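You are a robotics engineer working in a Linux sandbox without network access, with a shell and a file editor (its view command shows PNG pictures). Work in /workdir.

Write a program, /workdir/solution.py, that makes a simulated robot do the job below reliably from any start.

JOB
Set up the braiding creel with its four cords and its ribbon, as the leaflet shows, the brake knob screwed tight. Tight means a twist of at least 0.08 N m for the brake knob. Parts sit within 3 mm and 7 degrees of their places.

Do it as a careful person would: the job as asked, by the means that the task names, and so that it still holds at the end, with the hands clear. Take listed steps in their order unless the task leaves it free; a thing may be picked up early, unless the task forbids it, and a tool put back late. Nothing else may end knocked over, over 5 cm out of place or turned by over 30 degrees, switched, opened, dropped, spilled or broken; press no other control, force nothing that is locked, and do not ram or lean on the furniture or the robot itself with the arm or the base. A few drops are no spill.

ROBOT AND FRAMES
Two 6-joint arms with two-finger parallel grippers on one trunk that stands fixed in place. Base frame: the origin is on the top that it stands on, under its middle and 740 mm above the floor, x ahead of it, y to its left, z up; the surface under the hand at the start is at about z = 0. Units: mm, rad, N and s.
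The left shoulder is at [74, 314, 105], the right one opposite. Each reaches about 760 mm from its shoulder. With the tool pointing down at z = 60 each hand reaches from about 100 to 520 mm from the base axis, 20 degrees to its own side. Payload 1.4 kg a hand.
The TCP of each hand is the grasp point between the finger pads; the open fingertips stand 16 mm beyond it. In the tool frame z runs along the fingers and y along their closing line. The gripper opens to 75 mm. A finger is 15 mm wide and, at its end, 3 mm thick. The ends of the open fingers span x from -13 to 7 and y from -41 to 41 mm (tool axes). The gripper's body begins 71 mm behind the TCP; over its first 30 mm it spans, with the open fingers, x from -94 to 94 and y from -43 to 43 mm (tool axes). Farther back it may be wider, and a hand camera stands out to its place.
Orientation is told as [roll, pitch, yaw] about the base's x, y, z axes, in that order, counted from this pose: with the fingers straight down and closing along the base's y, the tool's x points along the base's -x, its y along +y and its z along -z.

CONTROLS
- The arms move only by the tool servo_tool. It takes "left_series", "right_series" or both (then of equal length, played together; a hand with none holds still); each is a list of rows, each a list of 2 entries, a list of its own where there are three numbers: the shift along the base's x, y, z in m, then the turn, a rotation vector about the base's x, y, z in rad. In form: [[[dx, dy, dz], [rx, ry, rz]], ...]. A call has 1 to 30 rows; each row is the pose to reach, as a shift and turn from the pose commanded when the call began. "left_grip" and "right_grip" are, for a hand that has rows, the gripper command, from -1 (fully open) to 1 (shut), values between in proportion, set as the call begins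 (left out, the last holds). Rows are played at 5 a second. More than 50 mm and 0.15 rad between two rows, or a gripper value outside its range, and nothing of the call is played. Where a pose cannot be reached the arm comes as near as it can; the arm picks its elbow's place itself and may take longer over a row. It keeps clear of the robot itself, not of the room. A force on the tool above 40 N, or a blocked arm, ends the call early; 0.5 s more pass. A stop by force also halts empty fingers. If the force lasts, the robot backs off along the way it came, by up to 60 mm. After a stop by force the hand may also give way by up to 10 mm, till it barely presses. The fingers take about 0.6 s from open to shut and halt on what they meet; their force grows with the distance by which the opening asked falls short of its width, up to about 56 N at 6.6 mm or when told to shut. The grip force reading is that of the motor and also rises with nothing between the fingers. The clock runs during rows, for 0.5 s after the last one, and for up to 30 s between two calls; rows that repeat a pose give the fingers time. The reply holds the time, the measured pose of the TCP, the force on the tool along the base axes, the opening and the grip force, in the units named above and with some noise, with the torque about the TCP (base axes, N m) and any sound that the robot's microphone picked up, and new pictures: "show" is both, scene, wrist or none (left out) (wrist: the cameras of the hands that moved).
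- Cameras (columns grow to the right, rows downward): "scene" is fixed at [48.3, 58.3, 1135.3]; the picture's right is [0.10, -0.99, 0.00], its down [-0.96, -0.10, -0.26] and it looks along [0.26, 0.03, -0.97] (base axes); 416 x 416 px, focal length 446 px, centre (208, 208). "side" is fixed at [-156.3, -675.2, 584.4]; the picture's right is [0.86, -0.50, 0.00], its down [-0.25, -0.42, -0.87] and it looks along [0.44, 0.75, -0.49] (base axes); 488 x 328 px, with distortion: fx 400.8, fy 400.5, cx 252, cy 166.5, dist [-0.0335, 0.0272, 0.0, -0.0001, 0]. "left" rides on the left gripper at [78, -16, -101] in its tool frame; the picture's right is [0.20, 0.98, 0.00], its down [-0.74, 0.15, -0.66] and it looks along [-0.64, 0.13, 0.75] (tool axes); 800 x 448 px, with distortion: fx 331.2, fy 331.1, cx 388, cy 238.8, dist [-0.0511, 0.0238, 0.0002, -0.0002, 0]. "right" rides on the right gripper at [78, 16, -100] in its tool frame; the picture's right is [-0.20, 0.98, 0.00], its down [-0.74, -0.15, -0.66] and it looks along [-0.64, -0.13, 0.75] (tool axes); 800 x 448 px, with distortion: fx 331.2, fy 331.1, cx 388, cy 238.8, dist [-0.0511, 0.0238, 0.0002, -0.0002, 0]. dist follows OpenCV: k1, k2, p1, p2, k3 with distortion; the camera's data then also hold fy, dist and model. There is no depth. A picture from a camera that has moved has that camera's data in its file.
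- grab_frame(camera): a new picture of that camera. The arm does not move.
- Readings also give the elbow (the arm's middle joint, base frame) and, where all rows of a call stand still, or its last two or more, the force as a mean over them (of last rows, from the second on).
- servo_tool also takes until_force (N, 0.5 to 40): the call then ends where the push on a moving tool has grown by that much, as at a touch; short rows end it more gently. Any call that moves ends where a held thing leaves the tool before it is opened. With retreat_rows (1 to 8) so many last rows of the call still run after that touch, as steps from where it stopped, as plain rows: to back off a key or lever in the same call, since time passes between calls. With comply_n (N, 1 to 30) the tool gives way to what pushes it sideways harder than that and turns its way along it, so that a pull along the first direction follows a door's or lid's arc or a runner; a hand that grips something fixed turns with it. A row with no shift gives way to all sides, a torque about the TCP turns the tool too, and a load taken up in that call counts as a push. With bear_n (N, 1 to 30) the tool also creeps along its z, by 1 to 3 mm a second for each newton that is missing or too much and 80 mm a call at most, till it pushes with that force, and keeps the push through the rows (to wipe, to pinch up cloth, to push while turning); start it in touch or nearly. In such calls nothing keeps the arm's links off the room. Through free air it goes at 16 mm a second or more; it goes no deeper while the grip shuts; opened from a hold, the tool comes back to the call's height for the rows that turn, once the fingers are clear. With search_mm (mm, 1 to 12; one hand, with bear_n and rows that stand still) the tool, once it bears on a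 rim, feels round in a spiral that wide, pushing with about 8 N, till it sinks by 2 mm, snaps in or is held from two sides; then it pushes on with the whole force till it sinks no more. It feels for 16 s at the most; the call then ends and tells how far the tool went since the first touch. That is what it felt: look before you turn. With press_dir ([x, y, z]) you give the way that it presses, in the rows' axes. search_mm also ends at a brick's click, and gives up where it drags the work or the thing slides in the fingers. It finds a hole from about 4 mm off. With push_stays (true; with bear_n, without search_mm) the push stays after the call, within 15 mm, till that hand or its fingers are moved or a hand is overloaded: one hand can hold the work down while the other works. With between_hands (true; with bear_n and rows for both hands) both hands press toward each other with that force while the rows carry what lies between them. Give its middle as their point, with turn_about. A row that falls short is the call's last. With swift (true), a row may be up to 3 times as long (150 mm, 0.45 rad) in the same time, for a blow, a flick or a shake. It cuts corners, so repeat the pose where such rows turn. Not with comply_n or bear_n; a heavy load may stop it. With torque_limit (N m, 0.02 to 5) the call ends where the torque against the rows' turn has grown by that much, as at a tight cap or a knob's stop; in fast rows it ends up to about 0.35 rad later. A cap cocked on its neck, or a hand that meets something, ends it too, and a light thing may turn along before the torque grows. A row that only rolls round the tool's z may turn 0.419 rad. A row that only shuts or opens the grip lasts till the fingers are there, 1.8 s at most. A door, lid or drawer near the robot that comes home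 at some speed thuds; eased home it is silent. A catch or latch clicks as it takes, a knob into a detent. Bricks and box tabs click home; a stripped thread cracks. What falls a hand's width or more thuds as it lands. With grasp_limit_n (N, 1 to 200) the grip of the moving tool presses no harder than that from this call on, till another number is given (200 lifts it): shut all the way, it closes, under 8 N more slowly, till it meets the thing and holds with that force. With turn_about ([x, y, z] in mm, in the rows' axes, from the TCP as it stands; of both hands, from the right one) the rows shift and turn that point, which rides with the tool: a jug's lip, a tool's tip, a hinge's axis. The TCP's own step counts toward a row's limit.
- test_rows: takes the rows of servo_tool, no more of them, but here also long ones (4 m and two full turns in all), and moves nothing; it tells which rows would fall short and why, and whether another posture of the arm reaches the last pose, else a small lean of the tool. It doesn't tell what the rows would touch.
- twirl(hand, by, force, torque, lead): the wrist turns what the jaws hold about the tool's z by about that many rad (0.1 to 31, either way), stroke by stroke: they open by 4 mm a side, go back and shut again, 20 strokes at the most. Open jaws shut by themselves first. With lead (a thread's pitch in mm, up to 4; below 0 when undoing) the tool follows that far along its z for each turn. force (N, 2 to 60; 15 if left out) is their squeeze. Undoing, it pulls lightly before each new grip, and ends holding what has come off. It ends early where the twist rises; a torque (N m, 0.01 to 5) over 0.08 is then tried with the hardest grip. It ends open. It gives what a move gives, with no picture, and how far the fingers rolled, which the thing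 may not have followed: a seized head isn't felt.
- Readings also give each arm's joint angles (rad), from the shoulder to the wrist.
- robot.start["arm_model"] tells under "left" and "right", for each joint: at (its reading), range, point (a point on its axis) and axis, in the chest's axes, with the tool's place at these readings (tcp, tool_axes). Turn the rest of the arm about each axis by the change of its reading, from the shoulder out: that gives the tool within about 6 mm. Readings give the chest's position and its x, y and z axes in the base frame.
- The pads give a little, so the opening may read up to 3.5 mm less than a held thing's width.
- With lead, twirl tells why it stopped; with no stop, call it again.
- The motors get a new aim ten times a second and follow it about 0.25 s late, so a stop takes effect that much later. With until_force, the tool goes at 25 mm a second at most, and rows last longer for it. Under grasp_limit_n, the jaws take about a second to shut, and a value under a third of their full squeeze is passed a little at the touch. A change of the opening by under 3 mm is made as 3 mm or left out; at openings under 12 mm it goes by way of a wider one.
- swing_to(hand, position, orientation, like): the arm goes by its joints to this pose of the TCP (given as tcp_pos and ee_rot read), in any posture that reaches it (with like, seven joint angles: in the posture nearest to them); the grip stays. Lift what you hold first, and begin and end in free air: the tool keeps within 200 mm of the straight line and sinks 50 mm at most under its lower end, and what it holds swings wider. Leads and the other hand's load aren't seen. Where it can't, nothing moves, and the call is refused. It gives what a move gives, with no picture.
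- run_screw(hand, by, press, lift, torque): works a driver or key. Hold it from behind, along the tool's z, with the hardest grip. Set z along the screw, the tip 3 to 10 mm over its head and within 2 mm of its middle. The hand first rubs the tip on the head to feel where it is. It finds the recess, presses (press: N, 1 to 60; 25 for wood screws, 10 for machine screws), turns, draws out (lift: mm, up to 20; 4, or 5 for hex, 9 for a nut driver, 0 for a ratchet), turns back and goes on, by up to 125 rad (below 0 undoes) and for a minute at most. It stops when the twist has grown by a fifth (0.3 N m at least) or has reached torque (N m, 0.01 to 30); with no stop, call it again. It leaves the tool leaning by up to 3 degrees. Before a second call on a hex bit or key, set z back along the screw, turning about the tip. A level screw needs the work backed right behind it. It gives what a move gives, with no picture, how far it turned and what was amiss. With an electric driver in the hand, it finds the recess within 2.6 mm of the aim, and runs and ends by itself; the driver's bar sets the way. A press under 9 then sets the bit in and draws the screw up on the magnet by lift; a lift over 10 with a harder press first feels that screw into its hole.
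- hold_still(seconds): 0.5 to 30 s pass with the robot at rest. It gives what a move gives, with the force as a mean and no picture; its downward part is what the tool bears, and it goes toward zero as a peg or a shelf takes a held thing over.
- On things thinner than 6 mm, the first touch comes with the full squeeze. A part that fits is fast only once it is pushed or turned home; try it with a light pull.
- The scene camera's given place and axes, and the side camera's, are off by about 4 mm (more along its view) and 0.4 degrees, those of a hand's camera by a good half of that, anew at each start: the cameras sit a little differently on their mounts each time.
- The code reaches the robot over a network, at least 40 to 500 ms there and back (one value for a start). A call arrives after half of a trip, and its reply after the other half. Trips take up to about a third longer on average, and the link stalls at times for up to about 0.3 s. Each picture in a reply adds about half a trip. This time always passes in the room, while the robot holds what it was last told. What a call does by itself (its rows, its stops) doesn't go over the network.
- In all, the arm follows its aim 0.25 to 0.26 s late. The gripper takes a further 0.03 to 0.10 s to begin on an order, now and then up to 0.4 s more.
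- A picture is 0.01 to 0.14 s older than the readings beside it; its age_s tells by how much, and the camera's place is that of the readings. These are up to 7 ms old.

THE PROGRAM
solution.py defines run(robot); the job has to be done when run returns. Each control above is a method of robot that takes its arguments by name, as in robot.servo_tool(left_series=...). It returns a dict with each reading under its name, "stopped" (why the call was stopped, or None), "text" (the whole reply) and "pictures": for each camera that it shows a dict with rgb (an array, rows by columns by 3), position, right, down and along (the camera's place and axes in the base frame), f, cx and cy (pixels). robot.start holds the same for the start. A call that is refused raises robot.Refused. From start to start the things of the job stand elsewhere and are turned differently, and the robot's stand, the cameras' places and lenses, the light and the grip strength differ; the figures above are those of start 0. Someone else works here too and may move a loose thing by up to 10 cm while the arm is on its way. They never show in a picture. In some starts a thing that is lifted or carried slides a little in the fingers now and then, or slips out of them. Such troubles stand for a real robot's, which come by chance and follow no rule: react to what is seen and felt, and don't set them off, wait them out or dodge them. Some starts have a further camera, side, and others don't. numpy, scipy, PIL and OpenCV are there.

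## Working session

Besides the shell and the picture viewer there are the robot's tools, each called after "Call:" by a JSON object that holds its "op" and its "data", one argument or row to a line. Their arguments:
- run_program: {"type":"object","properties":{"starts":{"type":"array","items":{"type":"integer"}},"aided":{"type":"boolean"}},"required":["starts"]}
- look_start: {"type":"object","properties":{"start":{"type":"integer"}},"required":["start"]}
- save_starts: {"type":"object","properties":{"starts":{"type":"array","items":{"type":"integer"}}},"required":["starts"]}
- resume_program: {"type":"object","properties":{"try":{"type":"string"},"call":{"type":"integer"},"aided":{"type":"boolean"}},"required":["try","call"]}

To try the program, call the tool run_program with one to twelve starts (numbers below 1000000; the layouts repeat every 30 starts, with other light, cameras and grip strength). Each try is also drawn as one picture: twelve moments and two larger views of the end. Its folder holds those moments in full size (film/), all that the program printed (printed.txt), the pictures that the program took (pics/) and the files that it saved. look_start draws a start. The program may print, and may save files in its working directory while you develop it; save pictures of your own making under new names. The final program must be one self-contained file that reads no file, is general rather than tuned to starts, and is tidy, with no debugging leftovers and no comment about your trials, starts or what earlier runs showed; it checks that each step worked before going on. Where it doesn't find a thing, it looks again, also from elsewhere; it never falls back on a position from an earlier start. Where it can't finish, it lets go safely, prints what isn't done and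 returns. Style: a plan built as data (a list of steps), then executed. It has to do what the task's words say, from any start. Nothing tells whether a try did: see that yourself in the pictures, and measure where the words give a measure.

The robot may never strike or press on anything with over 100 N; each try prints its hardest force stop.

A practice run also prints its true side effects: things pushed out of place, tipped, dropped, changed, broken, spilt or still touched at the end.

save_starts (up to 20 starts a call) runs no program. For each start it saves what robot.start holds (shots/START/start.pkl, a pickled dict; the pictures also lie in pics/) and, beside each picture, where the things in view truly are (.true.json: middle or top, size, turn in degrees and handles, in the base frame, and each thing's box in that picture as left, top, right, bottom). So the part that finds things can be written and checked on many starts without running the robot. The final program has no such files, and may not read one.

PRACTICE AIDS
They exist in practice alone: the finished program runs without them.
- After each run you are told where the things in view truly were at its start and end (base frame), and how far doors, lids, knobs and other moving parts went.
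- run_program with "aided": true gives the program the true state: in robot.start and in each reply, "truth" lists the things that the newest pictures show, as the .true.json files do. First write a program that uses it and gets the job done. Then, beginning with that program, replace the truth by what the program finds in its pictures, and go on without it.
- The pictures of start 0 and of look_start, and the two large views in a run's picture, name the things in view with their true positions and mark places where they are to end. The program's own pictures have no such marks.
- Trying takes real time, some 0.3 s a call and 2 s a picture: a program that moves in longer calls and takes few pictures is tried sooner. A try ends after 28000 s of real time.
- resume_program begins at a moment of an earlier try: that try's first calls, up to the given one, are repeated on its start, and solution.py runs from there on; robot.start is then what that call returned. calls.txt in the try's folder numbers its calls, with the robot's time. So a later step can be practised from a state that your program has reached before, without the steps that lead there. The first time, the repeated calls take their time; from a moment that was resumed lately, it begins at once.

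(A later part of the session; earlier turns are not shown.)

```bash
cd /workdir; ls; wc -l src/*.py; cat build.sh; cat last.sh
```

```text
ba.py
ba2.py
build.sh
cal.pkl
cal2.pkl
collect.py
dev.py
devtail.py
e1.py
e2.py
e3.py
e4.py
e5.py
e6.py
e7.py
g.pkl
last.sh
mkstate.py
montage.py
pics
plot.py
replay.py
runs
shots
show.py
solution.py
src
start0
state.py
t1.py
t10.py
t11.py
t12.py
t13.py
t14.py
t15.py
t16.py
t17.py
t18.py
t19.py
t2.py
t20.py
t21.py
t22.py
t3.py
t4.py
t5.py
t6.py
t7.py
t8.py
t9.py
tr.py
v
vlib.py
xc.py
xlib.py
   86 src/a_head.py
  137 src/b_shapes.py
  132 src/c_models.py
  183 src/d_view.py
  222 src/e_arm.py
   52 src/f_bench.py
  125 src/g_plan.py
  159 src/h_work.py
 1096 total
#!/bin/bash
# build.sh            -> final program;  build.sh dev [extra.py ...] -> with logging tail
cd /workdir
if [ -z "$1" ]; then cat src/*.py > solution.py; else shift; cat src/*.py "$@" devtail.py > solution.py; fi
python -c "compile(open('solution.py').read(),'s','exec')" && wc -l solution.py
#!/bin/bash
cat $(ls -d /workdir/runs/${1}*|tail -1)/dev.txt | sed 's/np.float64//g; s/  */ /g'
```

```bash
cd /workdir; cat src/a_head.py src/b_shapes.py src/c_models.py
```

```text
"""Sets up the braiding creel as its leaflet shows.

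The arms' readings are a few degrees off, so every fine move is guided by the hand's camera:
edge models of the creel, of the parts and of the fingers are fitted to its pictures.
Lengths are in mm, angles in rad, poses are 4 x 4 matrices in the creel's frame:
its origin is on the table under the middle of the base, x runs along the base, z up.
"""
from dataclasses import dataclass
from functools import cache
from itertools import accumulate, product

import cv2
import numpy as np
from scipy import ndimage
from scipy.spatial import ConvexHull
from scipy.spatial.transform import Rotation

X, Y, Z = np.eye(3)
TOOL_DOWN = np.diag([-1.0, 1.0, -1.0])


class Trouble(Exception):
    """A step did not work out."""


# ---------------------------------------------------------------- poses

def unit(v):
    return v / np.maximum(np.linalg.norm(v, axis=-1, keepdims=True), 1e-9)


def cross(a, b):
    return a[..., [1, 2, 0]] * b[..., [2, 0, 1]] - a[..., [2, 0, 1]] * b[..., [1, 2, 0]]


def turn(rotvec):
    return cv2.Rodrigues(np.asarray(rotvec, float))[0]


def turn_of(R):
    return Rotation.from_matrix(R).as_rotvec()


def turn_onto(a, b):
    """The shortest turn that takes the direction a to b."""
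    return turn(unit(cross(a, b)) * np.arccos(np.clip(a @ b, -1, 1)))


def pose(p=(0, 0, 0), R=np.eye(3)):
    T = np.eye(4)
    T[:3, :3], T[:3, 3] = R, p
    return T


def inverse(T):
    return pose(-T[:3, 3] @ T[:3, :3], T[:3, :3].T)


def apply(T, points):
    return np.asarray(points) @ T[:3, :3].T + T[:3, 3]


def nudged(T, twist):
    """T shifted by twist[:3] and turned about its own origin by twist[3:]."""
    return pose(T[:3, 3] + twist[:3], turn(twist[3:]) @ T[:3, :3])


def gap(T, T0):
    """The twist that nudges T0 to T."""
    return np.r_[T[:3, 3] - T0[:3, 3], turn_of(T[:3, :3] @ T0[:3, :3].T)]


def raised(T, height):
    return pose(height * Z) @ T




def stride(T, T0):
    """The size of a move in mm, a turn counting as its arc at 200 mm."""
    return np.linalg.norm(gap(T, T0) * np.repeat([1, 200], 3))


def leaning(heading, tilt):
    """A tool that points down, its fingers leant by tilt toward the heading."""
    return turn(heading * Z) @ turn(-tilt * Y) @ TOOL_DOWN
# ---------------------------------------------------------------- shapes

def stitches(a, b):
    """Points a millimetre apart from a to b, each followed by the line's direction."""
    n = max(int(np.linalg.norm(b - a)), 1)
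    return np.c_[a + np.outer((np.arange(n) + 0.5) / n, b - a), np.tile(unit(b - a), (n, 1))]


class Shape:
    """Convex solids (for hiding and clearance) and the edges that show in a picture."""

    def __init__(self, swell=-0.2):
        self.solids, self.walls, self.creases, self.swell = [], [], np.zeros((0, 6)), swell
        self.low, self.high = np.full(3, np.inf), np.full(3, -np.inf)
        self.middle, self.reach = np.zeros(3), 0.0

    def enclose(self, corners):
        self.low, self.high = np.minimum(self.low, corners.min(axis=0)), np.maximum(self.high, corners.max(axis=0))
        self.middle, self.reach = (self.low + self.high) / 2, np.linalg.norm(self.high - self.low) / 2
        return self

    def hull(self, corners):
        corners = np.array(corners, float)
        self.solids.append((np.unique(ConvexHull(corners).equations.round(5), axis=0), None))
        return self.enclose(corners)

    def block(self, xs, ys, zs):
        return self.hull([(x, y, z) for x in xs for y in ys for z in zs])

    def line(self, *points):
        points = np.array(points, float)
        self.creases = np.vstack([self.creases, *map(stitches, points[:-1], points[1:])])
        return self

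    def frame(self, xs, ys, z):
        (x0, x1), (y0, y1) = xs, ys
        return self.line((x0, y0, z), (x1, y0, z), (x1, y1, z), (x0, y1, z), (x0, y0, z))

    def ring(self, radius, z, at=(0, 0)):
        a = np.linspace(0, 2 * np.pi, int(2 * np.pi * radius), endpoint=False)
        c, s = np.cos(a), np.sin(a)
        ring = np.c_[at[0] + radius * c, at[1] + radius * s, z + 0 * a, -s, c, 0 * a]
        self.creases = np.vstack([self.creases, ring])
        return self

    def drum(self, radius, z0, z1, at=(0, 0), rims=(0, 1), wall=True):
        self.solids.append((np.array([(0, 0, 1, -z1), (0, 0, -1, z0)], float), (np.array(at), radius)))
        self.enclose(np.array([(at[0] - radius, at[1] - radius, z0), (at[0] + radius, at[1] + radius, z1)]))
        if wall:
            self.walls.append((np.array(at, float), radius, z0, z1))
        for end in rims:
            self.ring(radius, (z0, z1)[end], at)
        return self

    def edges(self, eye, angle):
        """Points along the edges, about that angle apart as seen from the eye, and their tangents."""
        edges = [self.creases]
        for at, radius, z0, z1 in self.walls:
            dx, dy = eye[:2] - at
            half = np.arccos(min(radius / np.hypot(dx, dy), 1))
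            for a in np.arctan2(dy, dx) + np.array([-half, half]):
                xy = at + radius * np.array([np.cos(a), np.sin(a)])
                edges.append(stitches(np.r_[xy, z0], np.r_[xy, z1]))
        edges = np.vstack(edges)
        share = np.minimum(1 / (angle * np.linalg.norm(edges[:, :3] - eye, axis=1)), 1)
        edges = edges[np.diff(np.floor(np.cumsum(share)), prepend=0) > 0]
        return edges[:, :3], edges[:, 3:]

    def hides(self, points, eye, swell):
        """Which points lie behind the solids, these being swollen by that much."""
        rays, hidden = unit(eye - points), np.zeros(len(points), bool)
        near = np.linalg.norm(cross(points - self.middle, rays), axis=1) < self.reach + swell + 1
        if not near.any():
            return hidden
        p, d = points[near], rays[near]
        far = np.linalg.norm(eye - p, axis=1)
        for planes, round_ in self.solids:
            rate = d @ planes[:, :3].T + 1e-9
            t = (swell - p @ planes[:, :3].T - planes[:, 3]) / rate
            enter = np.where(rate < 0, t, 0).max(axis=1)
            leave = np.where(rate > 0, t, far[:, None]).min(axis=1)
            if round_:
                o, a = p[:, :2] - round_[0], (d[:, :2] ** 2).sum(axis=1) + 1e-9
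                b = (o * d[:, :2]).sum(axis=1)
                root = np.sqrt(np.maximum(b * b - a * ((o * o).sum(axis=1) - (round_[1] + swell) ** 2), 0))
                enter, leave = np.maximum(enter, (-b - root) / a), np.minimum(leave, (root - b) / a)
            hidden[near] |= leave > enter + 0.01
        return hidden

    def distance(self, points):
        """The distance of each point from the solids (a little short near corners)."""
        least = np.full(len(points), np.inf)
        for planes, round_ in self.solids:
            out = (points @ planes[:, :3].T + planes[:, 3]).max(axis=1)
            if round_:
                side = np.linalg.norm(points[:, :2] - round_[0], axis=1) - round_[1]
                out = np.where((out > 0) & (side > 0), np.hypot(out, side), np.maximum(out, side))
            least = np.minimum(least, out)
        return least


class Body:
    """A shape at a pose."""

    def __init__(self, shape, T):
        self.shape, self.T = shape, T

    @property
    def p(self):
        return self.T[:3, 3]

    @property
    def axis(self):
        return self.T[:3, 2]

    @property
    def middle(self):
        return apply(self.T, self.shape.middle)

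    def hides(self, points, eye, swell):
        back = inverse(self.T)
        return self.shape.hides(apply(back, points), apply(back, eye), swell)

    def distance(self, points):
        return self.shape.distance(apply(inverse(self.T), points))


def clearance(points, bodies, enough=30.0):
    """The least distance from the points to the bodies, as far as it is under enough."""
    for body in bodies:
        local = apply(inverse(body.T), points)
        local = local[((local > body.shape.low - enough) & (local < body.shape.high + enough)).all(axis=1)]
        if len(local):
            enough = min(enough, body.shape.distance(local).min())
    return enough




# ---------------------------------------------------------------- the creel, its parts and the hand

BOARD_TOP, RACK_TOP, HOLDER_TOP, PLATE_TOP, RAIL_TOP = 9.0, 25.3, 22.9, 33.0, 47.0
BOARD, BLUE = ((-160, 160), (-500, 380)), ((-156.5, 156.5), (-496.3, 376.3))
PLATE, RAIL = ((-139.6, 139.6), (-69.7, 69.7)), ((-61.3, 61.3), (-62.6, -41.4))
RACK, HOLDER = ((20.4, 131), (119.7, 220.4)), ((58.5, 81.7), (-398.7, -271.3))
RACK_HOLES = [(x, y) for x in (40, 110) for y in (140, 200)]
HOLES = [(112, -12), (66, 40), (-66, 40), (-112, -12)]
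POST, SLOT = (0, 15), (0, -52)


def board_shape():
    """The work board with the spindles' rack and the comb's holder on it."""
    shape = Shape().block(*BOARD, (0, BOARD_TOP)).frame(*BLUE, BOARD_TOP)
    for sides, top in ((RACK, RACK_TOP), (HOLDER, HOLDER_TOP)):
        shape.block(*sides, (BOARD_TOP, top)).frame(*sides, top)
    shape.frame(*HOLDER, BOARD_TOP + 0.3)
    for at in RACK_HOLES:
        shape.ring(5.4, RACK_TOP, at)
    return shape


def base_shape():
    """The creel's base: a plate with four holes, a slotted rail and a post with a stud."""
    shape = Shape().block(*PLATE, (BOARD_TOP, PLATE_TOP)).frame(*PLATE, PLATE_TOP)
    for at in HOLES:
        shape.ring(5.3, PLATE_TOP, at)
    shape.block(*RAIL, (PLATE_TOP, RAIL_TOP)).frame(*RAIL, RAIL_TOP)
    shape.frame((-55.2, 55.2), (SLOT[1] - 5.8, SLOT[1] + 5.8), RAIL_TOP)
    shape.drum(11.6, PLATE_TOP, 65, POST, rims=(0,)).drum(17.8, 72, 72.8, POST, rims=(1,), wall=False)
    return shape.drum(4, 73, 111.7, POST, rims=(1,))


def fixtures():
    return [Body(shape, np.eye(4)) for shape in (board_shape(), base_shape())]


def leaflet_room():
    """The room in which the leaflet leans behind the board."""
    return Body(Shape().hull([(x, y, z) for y in (-370, 250) for x, z in ((180, 0), (400, 0), (365, 270), (400, 270))]),
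                np.eye(4))


def comb_shape():
    faces, end = (-3.7, 3.7), 54.8
    shape = Shape().block((-end, end), faces, (0, 35))
    for y in faces:
        shape.line((-end, y, 54), (-end, y, 0.2), (end, y, 0.2), (end, y, 54))
    for tooth in ((7.8, 20.5), (25.5, 37.7), (43, end)):
        for xs in np.outer((-1, 1), tooth):
            shape.block(xs, faces, (35, 54)).frame(xs, faces, 54)
    return shape


def turned(*drums, bore=None):
    """A round part: each drum is its radius, its two heights, the rims that show and whether its wall does."""
    shape = Shape()
    for radius, z0, z1, rims, wall in drums:
        shape.drum(radius, z0, z1, rims=rims, wall=wall)
    return shape.ring(bore, shape.high[2]) if bore else shape


@dataclass(eq=False)
class Kind:
    name: str
    shape: Shape
    height: float
    width: float        # across the fingers
    waists: tuple       # the heights at which it may be pinched, the best first


RIBBON = Kind("ribbon bobbin", turned((27.9, 0.3, 1, (1,), False), (25.6, 1, 17, (), True),
                                      (27.9, 17, 17.8, (1,), False), bore=4.8), 18, 56, (8,))
DISC = Kind("brake disc", turned((18.8, 1.1, 10.2, (0, 1), True), bore=4.8), 11, 38, (6,))
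KNOB = Kind("brake knob", turned((10.8, 0.2, 7, (0,), True), (15.7, 7, 19, (0,), True),
                                 (13.9, 19, 20.7, (1,), False)), 21, 32, (13,))
SPINDLE = Kind("spindle", turned((4.9, 1.5, 16, (0,), True), (11.9, 16, 25.6, (0, 1), True),
                                 (4.9, 25.6, 82.4, (0,), True), (3.9, 82.4, 83.6, (1,), False)), 84, 10, (62, 46))
BOBBIN = Kind("cord bobbin", turned((22, 0.1, 3.3, (0, 1), False), (21.2, 3.3, 45.6, (), True),
                                    (22, 45.6, 49.4, (0, 1), False), bore=6.2), 50, 44, (33,))
COMB = Kind("comb", comb_shape(), 54, 8, (30,))


class Part(Body):
    def __init__(self, kind, T):
        super().__init__(kind.shape, T)
        self.kind, self.seat = kind, None


PINCH = np.array([-2.0, 0, 8])      # the middle of the fingertips' pads in the tool frame
FINGER = np.array([(15, -9, 2.5), (-12, -26, 7.5), (-42, -50, 20), (-62, -94, 26), (-72, -94, 26)])  # z, back, thick
MOUNTS = {side: pose((78.2, -16.2 * sign, -101.3), Rotation.from_matrix(
    [[0.203 * sign, -0.739, -0.643], [0.979, 0.153 * sign, 0.133 * sign], [0, -0.657, 0.754]]).as_matrix())
    for side, sign in (("left", 1), ("right", -1))}


@cache
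def hand_shape(width):
    """The fingers at that opening and the gripper's body, in the tool frame."""
    shape = Shape(swell=2.5).block((-94, 6), (-50, 50), (-85, -60))
    for side in (-1, 1):
        for ends in zip(FINGER, FINGER[1:]):
            shape.hull([(x, side * (width / 2 + y), z)
                        for z, back, thick in ends for x in (back, 6.5) for y in (0, thick)])
    return shape


@cache
def hand_points(width):
    """Points all over the fingers, the gripper's body, its motor and its camera."""
    points = []
    for z in np.arange(15, -62, -6.0):
        back, thick = (np.interp(-z, -FINGER[:, 0], FINGER[:, column]) for column in (1, 2))
        points += [(x, side * (width / 2 + y), z) for x in np.linspace(back, 7, int(3 - back / 10))
                   for y in (0, thick) for side in (-1, 1)]
    points += product(np.linspace(-94, 7, 9), np.linspace(-50, 50, 9), [-60])
    points += product((-94, -44, 7), (-50, 0, 50), [-90])
    points += product((-78, -44, -10), (-32, 0, 32), (-130, -170, -210))
    points += product((70, 85, 100), (-32, -16, 0, 16, 32), (-95, -125))
    points += product((25, 40, 55), (-16, 0, 16), [-115])
    return np.array(points, float)


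def finger_edges(width):
    shape = Shape()
    for side in (-1, 1):
        for line in ([(6.4, 2.4, 14.1), (7.9, 5.4, -9.2)], [(7.9, 5.4, -12.2), (8.7, 20.2, -50)],
                     [(6.4, 2.4, 14.1), (6.4, 0, 14.1), (-5.5, 0, 14.4), (-25.5, 0, -12), (-40.3, 0, -35)]):
            shape.line(*[(x, side * (width / 2 + y), z) for x, y, z in line])
    return shape
```

```bash
cd /workdir; cat src/d_view.py src/e_arm.py
```

```text
# ---------------------------------------------------------------- pictures and edge fitting

def sample(image, uv):
    """Bilinear lookup of an array of pixel positions."""
    flat = np.asarray(uv, np.float32).reshape(-1, 2)
    padded = np.resize(flat, (len(flat) // 512 + 1, 512, 2))
    got = cv2.remap(image, padded, None, cv2.INTER_LINEAR, borderMode=cv2.BORDER_CONSTANT)
    return got.reshape(-1, *image.shape[2:])[:len(flat)].reshape(*uv.shape[:-1], *image.shape[2:])


class View:
    """A picture with its camera's pose T, and the hand that rides with that camera."""

    def __init__(self, picture):
        axes = np.array([picture["right"], picture["down"], picture["along"]]).T
        self.T = pose(picture["position"], Rotation.from_matrix(axes).as_matrix())
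        self.focal = np.array([picture["f"], picture.get("fy", picture["f"])])
        self.centre = np.array([picture["cx"], picture["cy"]]) - 0.5
        self.dist = np.array(picture.get("dist", np.zeros(5)), float)
        self.size = np.array(picture["rgb"].shape[1::-1])
        self.riders = []
        self.rgb = rgb = cv2.GaussianBlur(picture["rgb"].astype(np.float32), (0, 0), 0.8)
        r, g, b = cv2.split(rgb)
        light = cv2.GaussianBlur(rgb.max(axis=2), (0, 0), 4)[..., None] + 25
        self.slopes = self.slopes_of(cv2.merge([(r + g + b) / 3, r - b, g - (r + b) / 2])) / light
        self.blue = np.log((b + 15) / (r + 15))

    @staticmethod
    def slopes_of(image):
        return np.dstack([cv2.Sobel(image, -1, *d, scale=1 / 8) for d in ((1, 0), (0, 1))])

    @property
    def p(self):
        return self.T[:3, 3]

    def project(self, points):
        v = (points - self.p) @ self.T[:3, :3]
        xy = np.clip(v[..., :2] / np.maximum(v[..., 2:], 1), -3, 3)
        x, y = xy[..., :1], xy[..., 1:]
        k1, k2, p1, p2, k3 = self.dist
        r2 = x * x + y * y
        bent = xy * (1 + r2 * (k1 + r2 * (k2 + r2 * k3)) + 2 * p1 * y + 2 * p2 * x) + r2 * [p2, p1]
        return bent * self.focal + self.centre

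    def rays(self, uv):
        """The directions of these pixels in the camera's frame."""
        xy = cv2.undistortPoints(((uv - self.centre) / self.focal)[:, None], np.eye(3), self.dist)[:, 0]
        return unit(np.c_[xy, np.ones(len(xy))])

    def inside(self, uv, border=3):
        return ((uv > border) & (uv < self.size - 1 - border)).all(axis=-1)

    def sees(self, points, others, own=None):
        """Which points are in the picture and behind none of the bodies, nor behind the hand."""
        seen = self.inside(self.project(points))
        covers = [(b, -0.2 if b is own else b.shape.swell) for b in others]
        covers += [(Body(shape, self.T @ T), shape.swell) for shape, T in self.riders]
        for body, swell in covers:
            if seen.any():
                seen[seen] = ~body.hides(points[seen], self.p, swell)
        return seen

    def outline(self, body, others=(), pixels=4.0):
        """The body's visible edge points, their pixels and the edges' normals in the picture."""
        points, tangents = body.shape.edges(apply(inverse(body.T), self.p), pixels / self.focal[0])
        points, tangents = apply(body.T, points), tangents @ body.T[:3, :3].T
        seen = self.sees(points, [body] + [b for b in others if b is not body], body)
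        points, uv = points[seen], self.project(points[seen])
        along = unit(self.project(points + 0.2 * tangents[seen]) - uv)
        return points, uv, along[:, ::-1] * [1, -1]

    def strength(self, uv, normals):
        """How strongly the colour changes across the normals rather than along the edges."""
        g = sample(self.slopes, uv)
        nx, ny = normals[..., :1], normals[..., 1:]
        across = np.linalg.norm(g[..., :3] * nx + g[..., 3:] * ny, axis=-1)
        along = np.linalg.norm(g[..., :3] * ny - g[..., 3:] * nx, axis=-1)
        return np.maximum(across - 0.7 * along, 0)

    def crossings(self, uv, normals, span):
        """The edges met within span pixels along each normal: their offsets and weights."""
        steps = np.arange(-span, span + 0.1, 0.5)
        s = self.strength(uv[:, None] + steps[:, None] * normals[:, None], normals[:, None])
        left, mid, right = s[:, :-2], s[:, 1:-1], s[:, 2:]
        offsets = steps[1:-1] + 0.25 * (right - left) / np.maximum(2 * mid - left - right, 1e-6)
        weights = np.where((mid > left) & (mid >= right), mid ** 2 / (mid ** 2 + 0.03 ** 2), 0)
        weights *= np.sqrt(mid / (mid.max(axis=1, keepdims=True) + 1e-6))
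        best = np.argsort(-weights, axis=1)[:, :5]
        return np.take_along_axis(offsets, best, 1), np.take_along_axis(weights, best, 1)

    def support(self, body, others=(), slack=1.5):
        """The share of the body's visible edges that the picture bears out, and their number."""
        _, uv, normals = self.outline(body, others)
        if len(uv) == 0:
            return 0.0, 0
        offsets, weights = self.crossings(uv, normals, 3)
        return (weights * (np.abs(offsets) < slack)).max(axis=1).mean(), len(uv)


def firmness(mm, rad):
    """The information matrix of a pose that is known to these standard deviations."""
    return np.diag(1 / np.r_[np.broadcast_to(mm, 3), np.broadcast_to(rad, 3)] ** 2)


def fit(pairs, free, others=(), blurs=(6, 3, 1.5, 0.8), guesses=()):
    """Moves the free views and bodies until the edges of each (view, body) pair lie on the picture's.

    free maps each of them to the firmness of its present pose; guesses may pair some of them
    with another pose to search from. Returns their covariances.
    """
    slot = {m: slice(6 * i, 6 * i + 6) for i, m in enumerate(free)}
    start = {m: m.T for m in free}
    prior = np.zeros((6 * len(free),) * 2)
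    for m in free:
        prior[slot[m], slot[m]] = free[m]
    for m, T in guesses:
        m.T = T
    normal = prior
    for blur in blurs:
        rows, offsets, weights = [], [], []
        for view, body in pairs:
            points, uv, normals = view.outline(body, others)
            if len(points) == 0:
                continue
            pull = np.stack([((view.project(points + 0.1 * e) - uv) * normals).sum(axis=1) / 0.1
                             for e in (X, Y, Z)], axis=1)
            row = np.zeros((len(points), len(prior)))
            for m, sign in ((body, 1), (view, -1)):
                if m in free:
                    row[:, slot[m]] = sign * np.c_[pull, cross(points - m.p, pull)]
            found = view.crossings(uv, normals, np.ceil(2.5 * blur + 1))
            rows.append(row), offsets.append(found[0]), weights.append(found[1])
        if not rows:
            break
        rows, offsets, weights = np.vstack(rows), np.vstack(offsets), np.vstack(weights)
        moved = np.concatenate([gap(m.T, start[m]) for m in free])
        step = np.zeros(len(prior))
        for _ in range(8):
            like = weights * np.exp(-0.5 * ((offsets - (rows @ step)[:, None]) / blur) ** 2)
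            like /= (like.sum(axis=1, keepdims=True) + 0.15) * (blur + 0.4) ** 2
            normal = prior + rows.T @ (rows * like.sum(axis=1)[:, None])
            step = np.linalg.solve(normal, rows.T @ (like * offsets).sum(axis=1) - prior @ moved)
        for m in free:
            m.T = nudged(m.T, step[slot[m]])
    spread = np.linalg.inv(normal)
    return {m: spread[slot[m], slot[m]] for m in free}




def match_board(view, spread):
    """The camera pose, within that covariance of the view's, that best explains the board's blue."""
    eye, cell, origin = view.p, 4.0, (100, 165)
    face = np.zeros((300, 200), np.float32)

    def paint(xs, ys, heights, value):
        corners = np.array([(x, y, z) for x in xs for y in ys for z in heights], float)
        flat = eye[:2] + (corners - eye)[:, :2] * ((BOARD_TOP - eye[2]) / (corners[:, 2:] - eye[2]))
        cv2.fillConvexPoly(face, cv2.convexHull((flat / cell + origin).round().astype(np.int32)), value)

    paint(*BLUE, [BOARD_TOP], 1)
    paint(*PLATE, [BOARD_TOP, PLATE_TOP], 0)
    paint(*RACK, [BOARD_TOP, RACK_TOP], 0)
    step = view.size[0] // 80
    uv = np.mgrid[4:view.size[0] - 4:step, 4:view.size[1] - 4:step].reshape(2, -1).T.astype(float)
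    rays = view.rays(uv)
    clear = view.sees(apply(view.T, 160 * rays), [])
    rays, blue = rays[clear].astype(np.float32), sample(cv2.blur(view.blue, (step, step)), uv[clear])
    blue = np.tanh((blue - np.mean(np.percentile(blue, (25, 93)))) / 0.2)
    root, rng = np.linalg.cholesky(spread), np.random.default_rng(0)
    mean, scatter = np.zeros(6), 2 * np.eye(6)
    for blur in np.geomspace(8, 1.2, 18):
        pattern = cv2.GaussianBlur(face, (0, 0), blur) - cv2.GaussianBlur(face, (0, 0), 8 + 2 * blur)
        draws = rng.multivariate_normal(mean, scatter, 200)
        cameras = np.array([nudged(view.T, root @ d) for d in draws], np.float32)
        ways, eyes = rays @ cameras[:, :3, :3].transpose(0, 2, 1), cameras[:, None, :3, 3]
        hits = eyes[..., :2] + ways[..., :2] * (BOARD_TOP - eyes[..., 2:]) / np.minimum(ways[..., 2:], -1e-3)
        expected = sample(pattern, hits / cell + origin)
        scores = (expected * blue).sum(axis=1) / (np.linalg.norm(expected, axis=1) + 1)
        best = draws[np.argsort(0.002 * scores.max() * (draws ** 2).sum(axis=1) - scores)[:25]]
        scatter = 0.3 * scatter + 0.7 * (best - mean).T @ (best - mean) / len(best)
        mean = best.mean(axis=0)
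    return nudged(view.T, root @ mean)


# ---------------------------------------------------------------- arms

JOINTS = [0, 1, 3, 4, 5, 6]     # the six of the seven listed joints that move
OFFSET, FLEX, PLAY, STAND, TIP, STRAY = (slice(i, i + 6) for i in range(0, 36, 6))
STRAY_SIZE = np.repeat([0.7, 0.002], 3)


def shifted(lever):
    """Maps a twist about one point to the same twist about a point that far from it."""
    M = np.eye(6)
    M[:3, 3:] = cross(np.eye(3), lever).T
    return M


class Linkage:
    """An arm's geometry, with a Kalman filter over the ways in which its readings are off."""

    def __init__(self, start, side, stand):
        """stand is the pose of the robot's base frame."""
        model, chest = start["arm_model"][side], stand @ pose(start["chest position"])
        self.zero, self.range = np.array(model["at"])[JOINTS], np.array(model["range"])[JOINTS]
        self.axes = unit(np.array(model["axis"])[JOINTS]) @ chest[:3, :3].T
        self.pivots = apply(chest, model["point"])[JOINTS]
        self.flange = chest @ pose(model["tcp"], Rotation.from_matrix(np.transpose(model["tool_axes"])).as_matrix())
        self.stand = stand
        self.screws = np.zeros((6, 4, 4))
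        self.screws[:, :3, :3] = cross(np.eye(3), self.axes[:, None])
        self.screws[:, :3, 3] = cross(self.pivots, self.axes)
        self.errors = np.zeros(36)
        self.spread = np.diag(np.r_[[0.045] * 6, [0.015] * 6, [0.002] * 6, 8, 8, 2, 0.004, 0.004, 0.01,
                                    [2] * 3, [0.005] * 3, STRAY_SIZE] ** 2)

    def chain(self, q):
        """The nominal tool pose at these joint angles, its Jacobian and the joints' places."""
        a = (q - self.zero)[:, None, None]
        frames = np.array(list(accumulate(
            np.eye(4) + np.sin(a) * self.screws + (1 - np.cos(a)) * self.screws @ self.screws, np.matmul)))
        T = frames[-1] @ self.flange
        axes = (frames[:, :3, :3] @ self.axes[..., None])[..., 0]
        pivots = (frames[:, :3, :3] @ self.pivots[..., None])[..., 0] + frames[:, :3, 3]
        return T, np.hstack([cross(axes, T[:3, 3] - pivots), axes]).T, pivots

    def angles(self, T, q):
        """The joint angles near q for a nominal tool pose, or None."""
        scale = np.repeat([1, 200], 3)
        for _ in range(25):
            now, jacobian, _ = self.chain(q)
            miss, jacobian = gap(T, now) * scale, jacobian * scale[:, None]
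            if np.abs(miss).max() < 0.01:
                return q
            step = np.linalg.solve(jacobian.T @ jacobian + 4 * np.eye(6), jacobian.T @ miss)
            q = q + step * min(1, 0.5 / np.abs(step).max())
        return None

    def heading(self, p):
        """The direction from the shoulder to a point."""
        return np.arctan2(p[1] - self.pivots[0, 1], p[0] - self.pivots[0, 0])

    def levers(self, q):
        return -self.chain(q)[1][2] / 300

    def bias(self, q, lean):
        """How far the links lie from the motors' readings, having last moved the way of lean."""
        return self.errors[OFFSET] + self.errors[FLEX] * self.levers(q) + self.errors[PLAY] * lean

    def ends(self):
        return (nudged(np.eye(4), self.errors[part]) for part in (STAND, TIP))

    def tool_at(self, q):
        """The true tool pose at these true joint angles."""
        stand, tip = self.ends()
        return nudged(stand @ self.chain(q)[0] @ tip, self.errors[STRAY])

    def solve(self, T, q=None, margin=0.04):
        """The true joint angles for a true tool pose, or None where it is out of reach."""
        stand, tip = self.ends()
        if q is None:
            swing = self.heading(T[:3, 3]) - self.heading(self.pivots[3])
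            roll = (np.arctan2(-T[0, 1], T[1, 1]) - self.heading(T[:3, 3]) + np.pi) % (2 * np.pi) - np.pi
            q = np.array([self.zero[0] + swing * self.axes[0, 2], 0.4, 1.3, 1.1, np.pi / 2, roll])
        q = self.angles(inverse(stand) @ nudged(T, -self.errors[STRAY]) @ inverse(tip), q)
        return q if q is not None and self.leeway(q) > margin else None

    def leeway(self, q):
        """How far the nearest joint is from its limit."""
        read = q - self.bias(q, 0)
        return min((read - self.range[:, 0]).min(), (self.range[:, 1] - read).min())

    def sensitivity(self, q, lean, point):
        """How the errors shift and turn a point that rides with the tool."""
        T, jacobian, _ = self.chain(q)
        return shifted(point - T[:3, 3]) @ np.hstack([
            jacobian, jacobian * self.levers(q), jacobian * lean, shifted(T[:3, 3]),
            np.kron(np.eye(2), T[:3, :3]), np.eye(6)])

    def travelled(self, distance):
        """The error that the model leaves unexplained changes along the way."""
        keep = np.ones(36)
        keep[STRAY] = np.exp(-distance / 150)
        self.errors *= keep
        self.spread *= np.outer(keep, keep)
        self.spread[STRAY, STRAY] += np.diag((1 - keep[STRAY] ** 2) * STRAY_SIZE ** 2)

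    def learn(self, H, expected, twist, left):
        """Takes in that a pose of covariance expected was found off by twist, with covariance left."""
        gain = self.spread @ H.T @ np.linalg.inv(expected)
        self.errors += gain @ twist
        self.spread -= gain @ (expected - left) @ gain.T


class Arm(Linkage):
    """Moves an arm along true joint angles, leading each joint by what its friction holds back."""

    def __init__(self, robot, side, stand):
        super().__init__(robot.start, side, stand)
        self.robot, self.side = robot, side
        self.lean = np.zeros(6)
        self.lags = np.array([[-5, -17, -18, -13, -11, -11], [5, 14, 12, 13, 11, 11]]) / 1000
        self.held, self.grasp = None, np.eye(4)
        self.take(robot.start)
        self.aim = self.read
        self.mount = self.find_mount(View(robot.start["pictures"][side]))

    def find_mount(self, view):
        """The camera's pose on the hand, from where the fingers show in its picture."""
        view.T, fingers = MOUNTS[self.side], Body(finger_edges(self.width), np.eye(4))
        fit([(view, fingers)], {view: firmness(2.5, 0.004)}, blurs=(8, 5, 3, 2, 1))
        return view.T

    def take(self, reply):
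        self.reply, self.width = reply, reply[self.side + "_width"]
        R = Rotation.from_euler("xyz", reply[self.side + "_ee_rot"]).as_matrix() @ TOOL_DOWN
        rough = np.array(reply[self.side + "_joint angles"])[JOINTS]
        self.read = self.angles(self.stand @ pose(reply[self.side + "_tcp_pos"], R), rough)
        return reply

    @property
    def q(self):
        return self.read + self.bias(self.read + self.bias(self.read, self.lean), self.lean)

    @property
    def tool(self):
        return self.tool_at(self.q)

    def told(self, aim):
        """The tool pose that the robot is told for these aims of its motors."""
        return inverse(self.stand) @ self.chain(aim)[0]

    def settle_aim(self):
        """Tells the robot its present pose outright, since rows count from what it was last told."""
        self.aim = self.read + self.lags.mean(axis=0)
        T = self.told(self.aim)
        rpy = Rotation.from_matrix(T[:3, :3] @ TOOL_DOWN).as_euler("xyz")
        self.take(self.robot.swing_to(hand=self.side, position=T[:3, 3].tolist(), orientation=rpy.tolist(),
                                      like=list(self.reply[self.side + "_joint angles"])))

    def send(self, aims, width=None, **options):
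        """Plays the motors' aims as rows."""
        steps = [self.aim]
        for aim in aims:
            size = np.linalg.norm(gap(self.told(aim), self.told(steps[-1])).reshape(2, 3), axis=1)
            steps += list(np.linspace(steps[-1], aim, int(max(size / (45, 0.13))) + 2)[1:])
        poses = [self.told(aim) for aim in steps]
        if width is not None:
            options[self.side + "_grip"] = 1 - width / 37.5
        for first in range(0, len(poses) - 1, 30):
            twists = [gap(T, poses[first]) for T in poses[first + 1:first + 31]]
            options[self.side + "_series"] = [[(t[:3] / 1000).tolist(), t[3:].tolist()] for t in twists]
            if self.take(self.robot.servo_tool(**options))["stopped"]:
                self.aim = self.read
                raise Trouble(f"the {self.side} arm was stopped: {self.reply['stopped']}")
        self.aim = steps[-1]

    def follow(self, path, free=True, **options):
        """Goes through these joint angles; in free air it also learns the joints' lag."""
        before, aims = self.tool, []
        last, push, run = self.q, np.zeros(6), np.zeros(6)
        for q in path:
            step = np.where(np.abs(q - last) > 0.001, q - last, 0)
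            run = np.where(run * step < 0, 0, run) + step
            push, last = np.sign(run), last + step
            self.lean = np.where(push, push, self.lean)
            load = np.ones(6)
            load[1] = abs(self.levers(q)[1])
            lag = load * (self.lags[0] + (push + 1) / 2 * (self.lags[1] - self.lags[0]))
            aims.append(q - self.bias(q, self.lean) + lag)
        self.send(aims + aims[-1:], **options)
        for j in np.flatnonzero(free * np.abs(run) > 0.015):
            lag = self.lags[int(push[j] > 0)]
            lag[j] += 0.15 * np.clip((self.aim[j] - self.read[j]) / load[j] - lag[j], -0.01, 0.01)
        self.travelled(stride(self.tool, before))

    def line(self, goal, step, q=None):
        """Joint angles along a straight way of the tool to the goal, or None."""
        q = self.q if q is None else q
        start, path = self.tool_at(q), []
        for share in np.linspace(0, 1, int(stride(goal, start) / step) + 2)[1:]:
            q = self.solve(nudged(start, share * gap(goal, start)), q, margin=0.02)
            if q is None:
                return None
            path.append(q)
        return path

    def go(self, goal, step=30, **options):
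        path = self.line(goal, step)
        if path is None:
            raise Trouble(f"the {self.side} arm cannot reach there")
        self.follow(path, **options)

    def grip(self, width, **options):
        """Opens or shuts the fingers, the arm at rest."""
        self.send([self.aim] * 5, width=width, **options)

    def picture(self):
        """A new view of the hand's camera, posed as the filter expects it."""
        self.send([self.aim], show="wrist")
        view = View(self.reply["pictures"][self.side])
        view.T = self.tool @ self.mount
        view.riders = [(hand_shape(round(self.width)), inverse(self.mount))]
        return view
```

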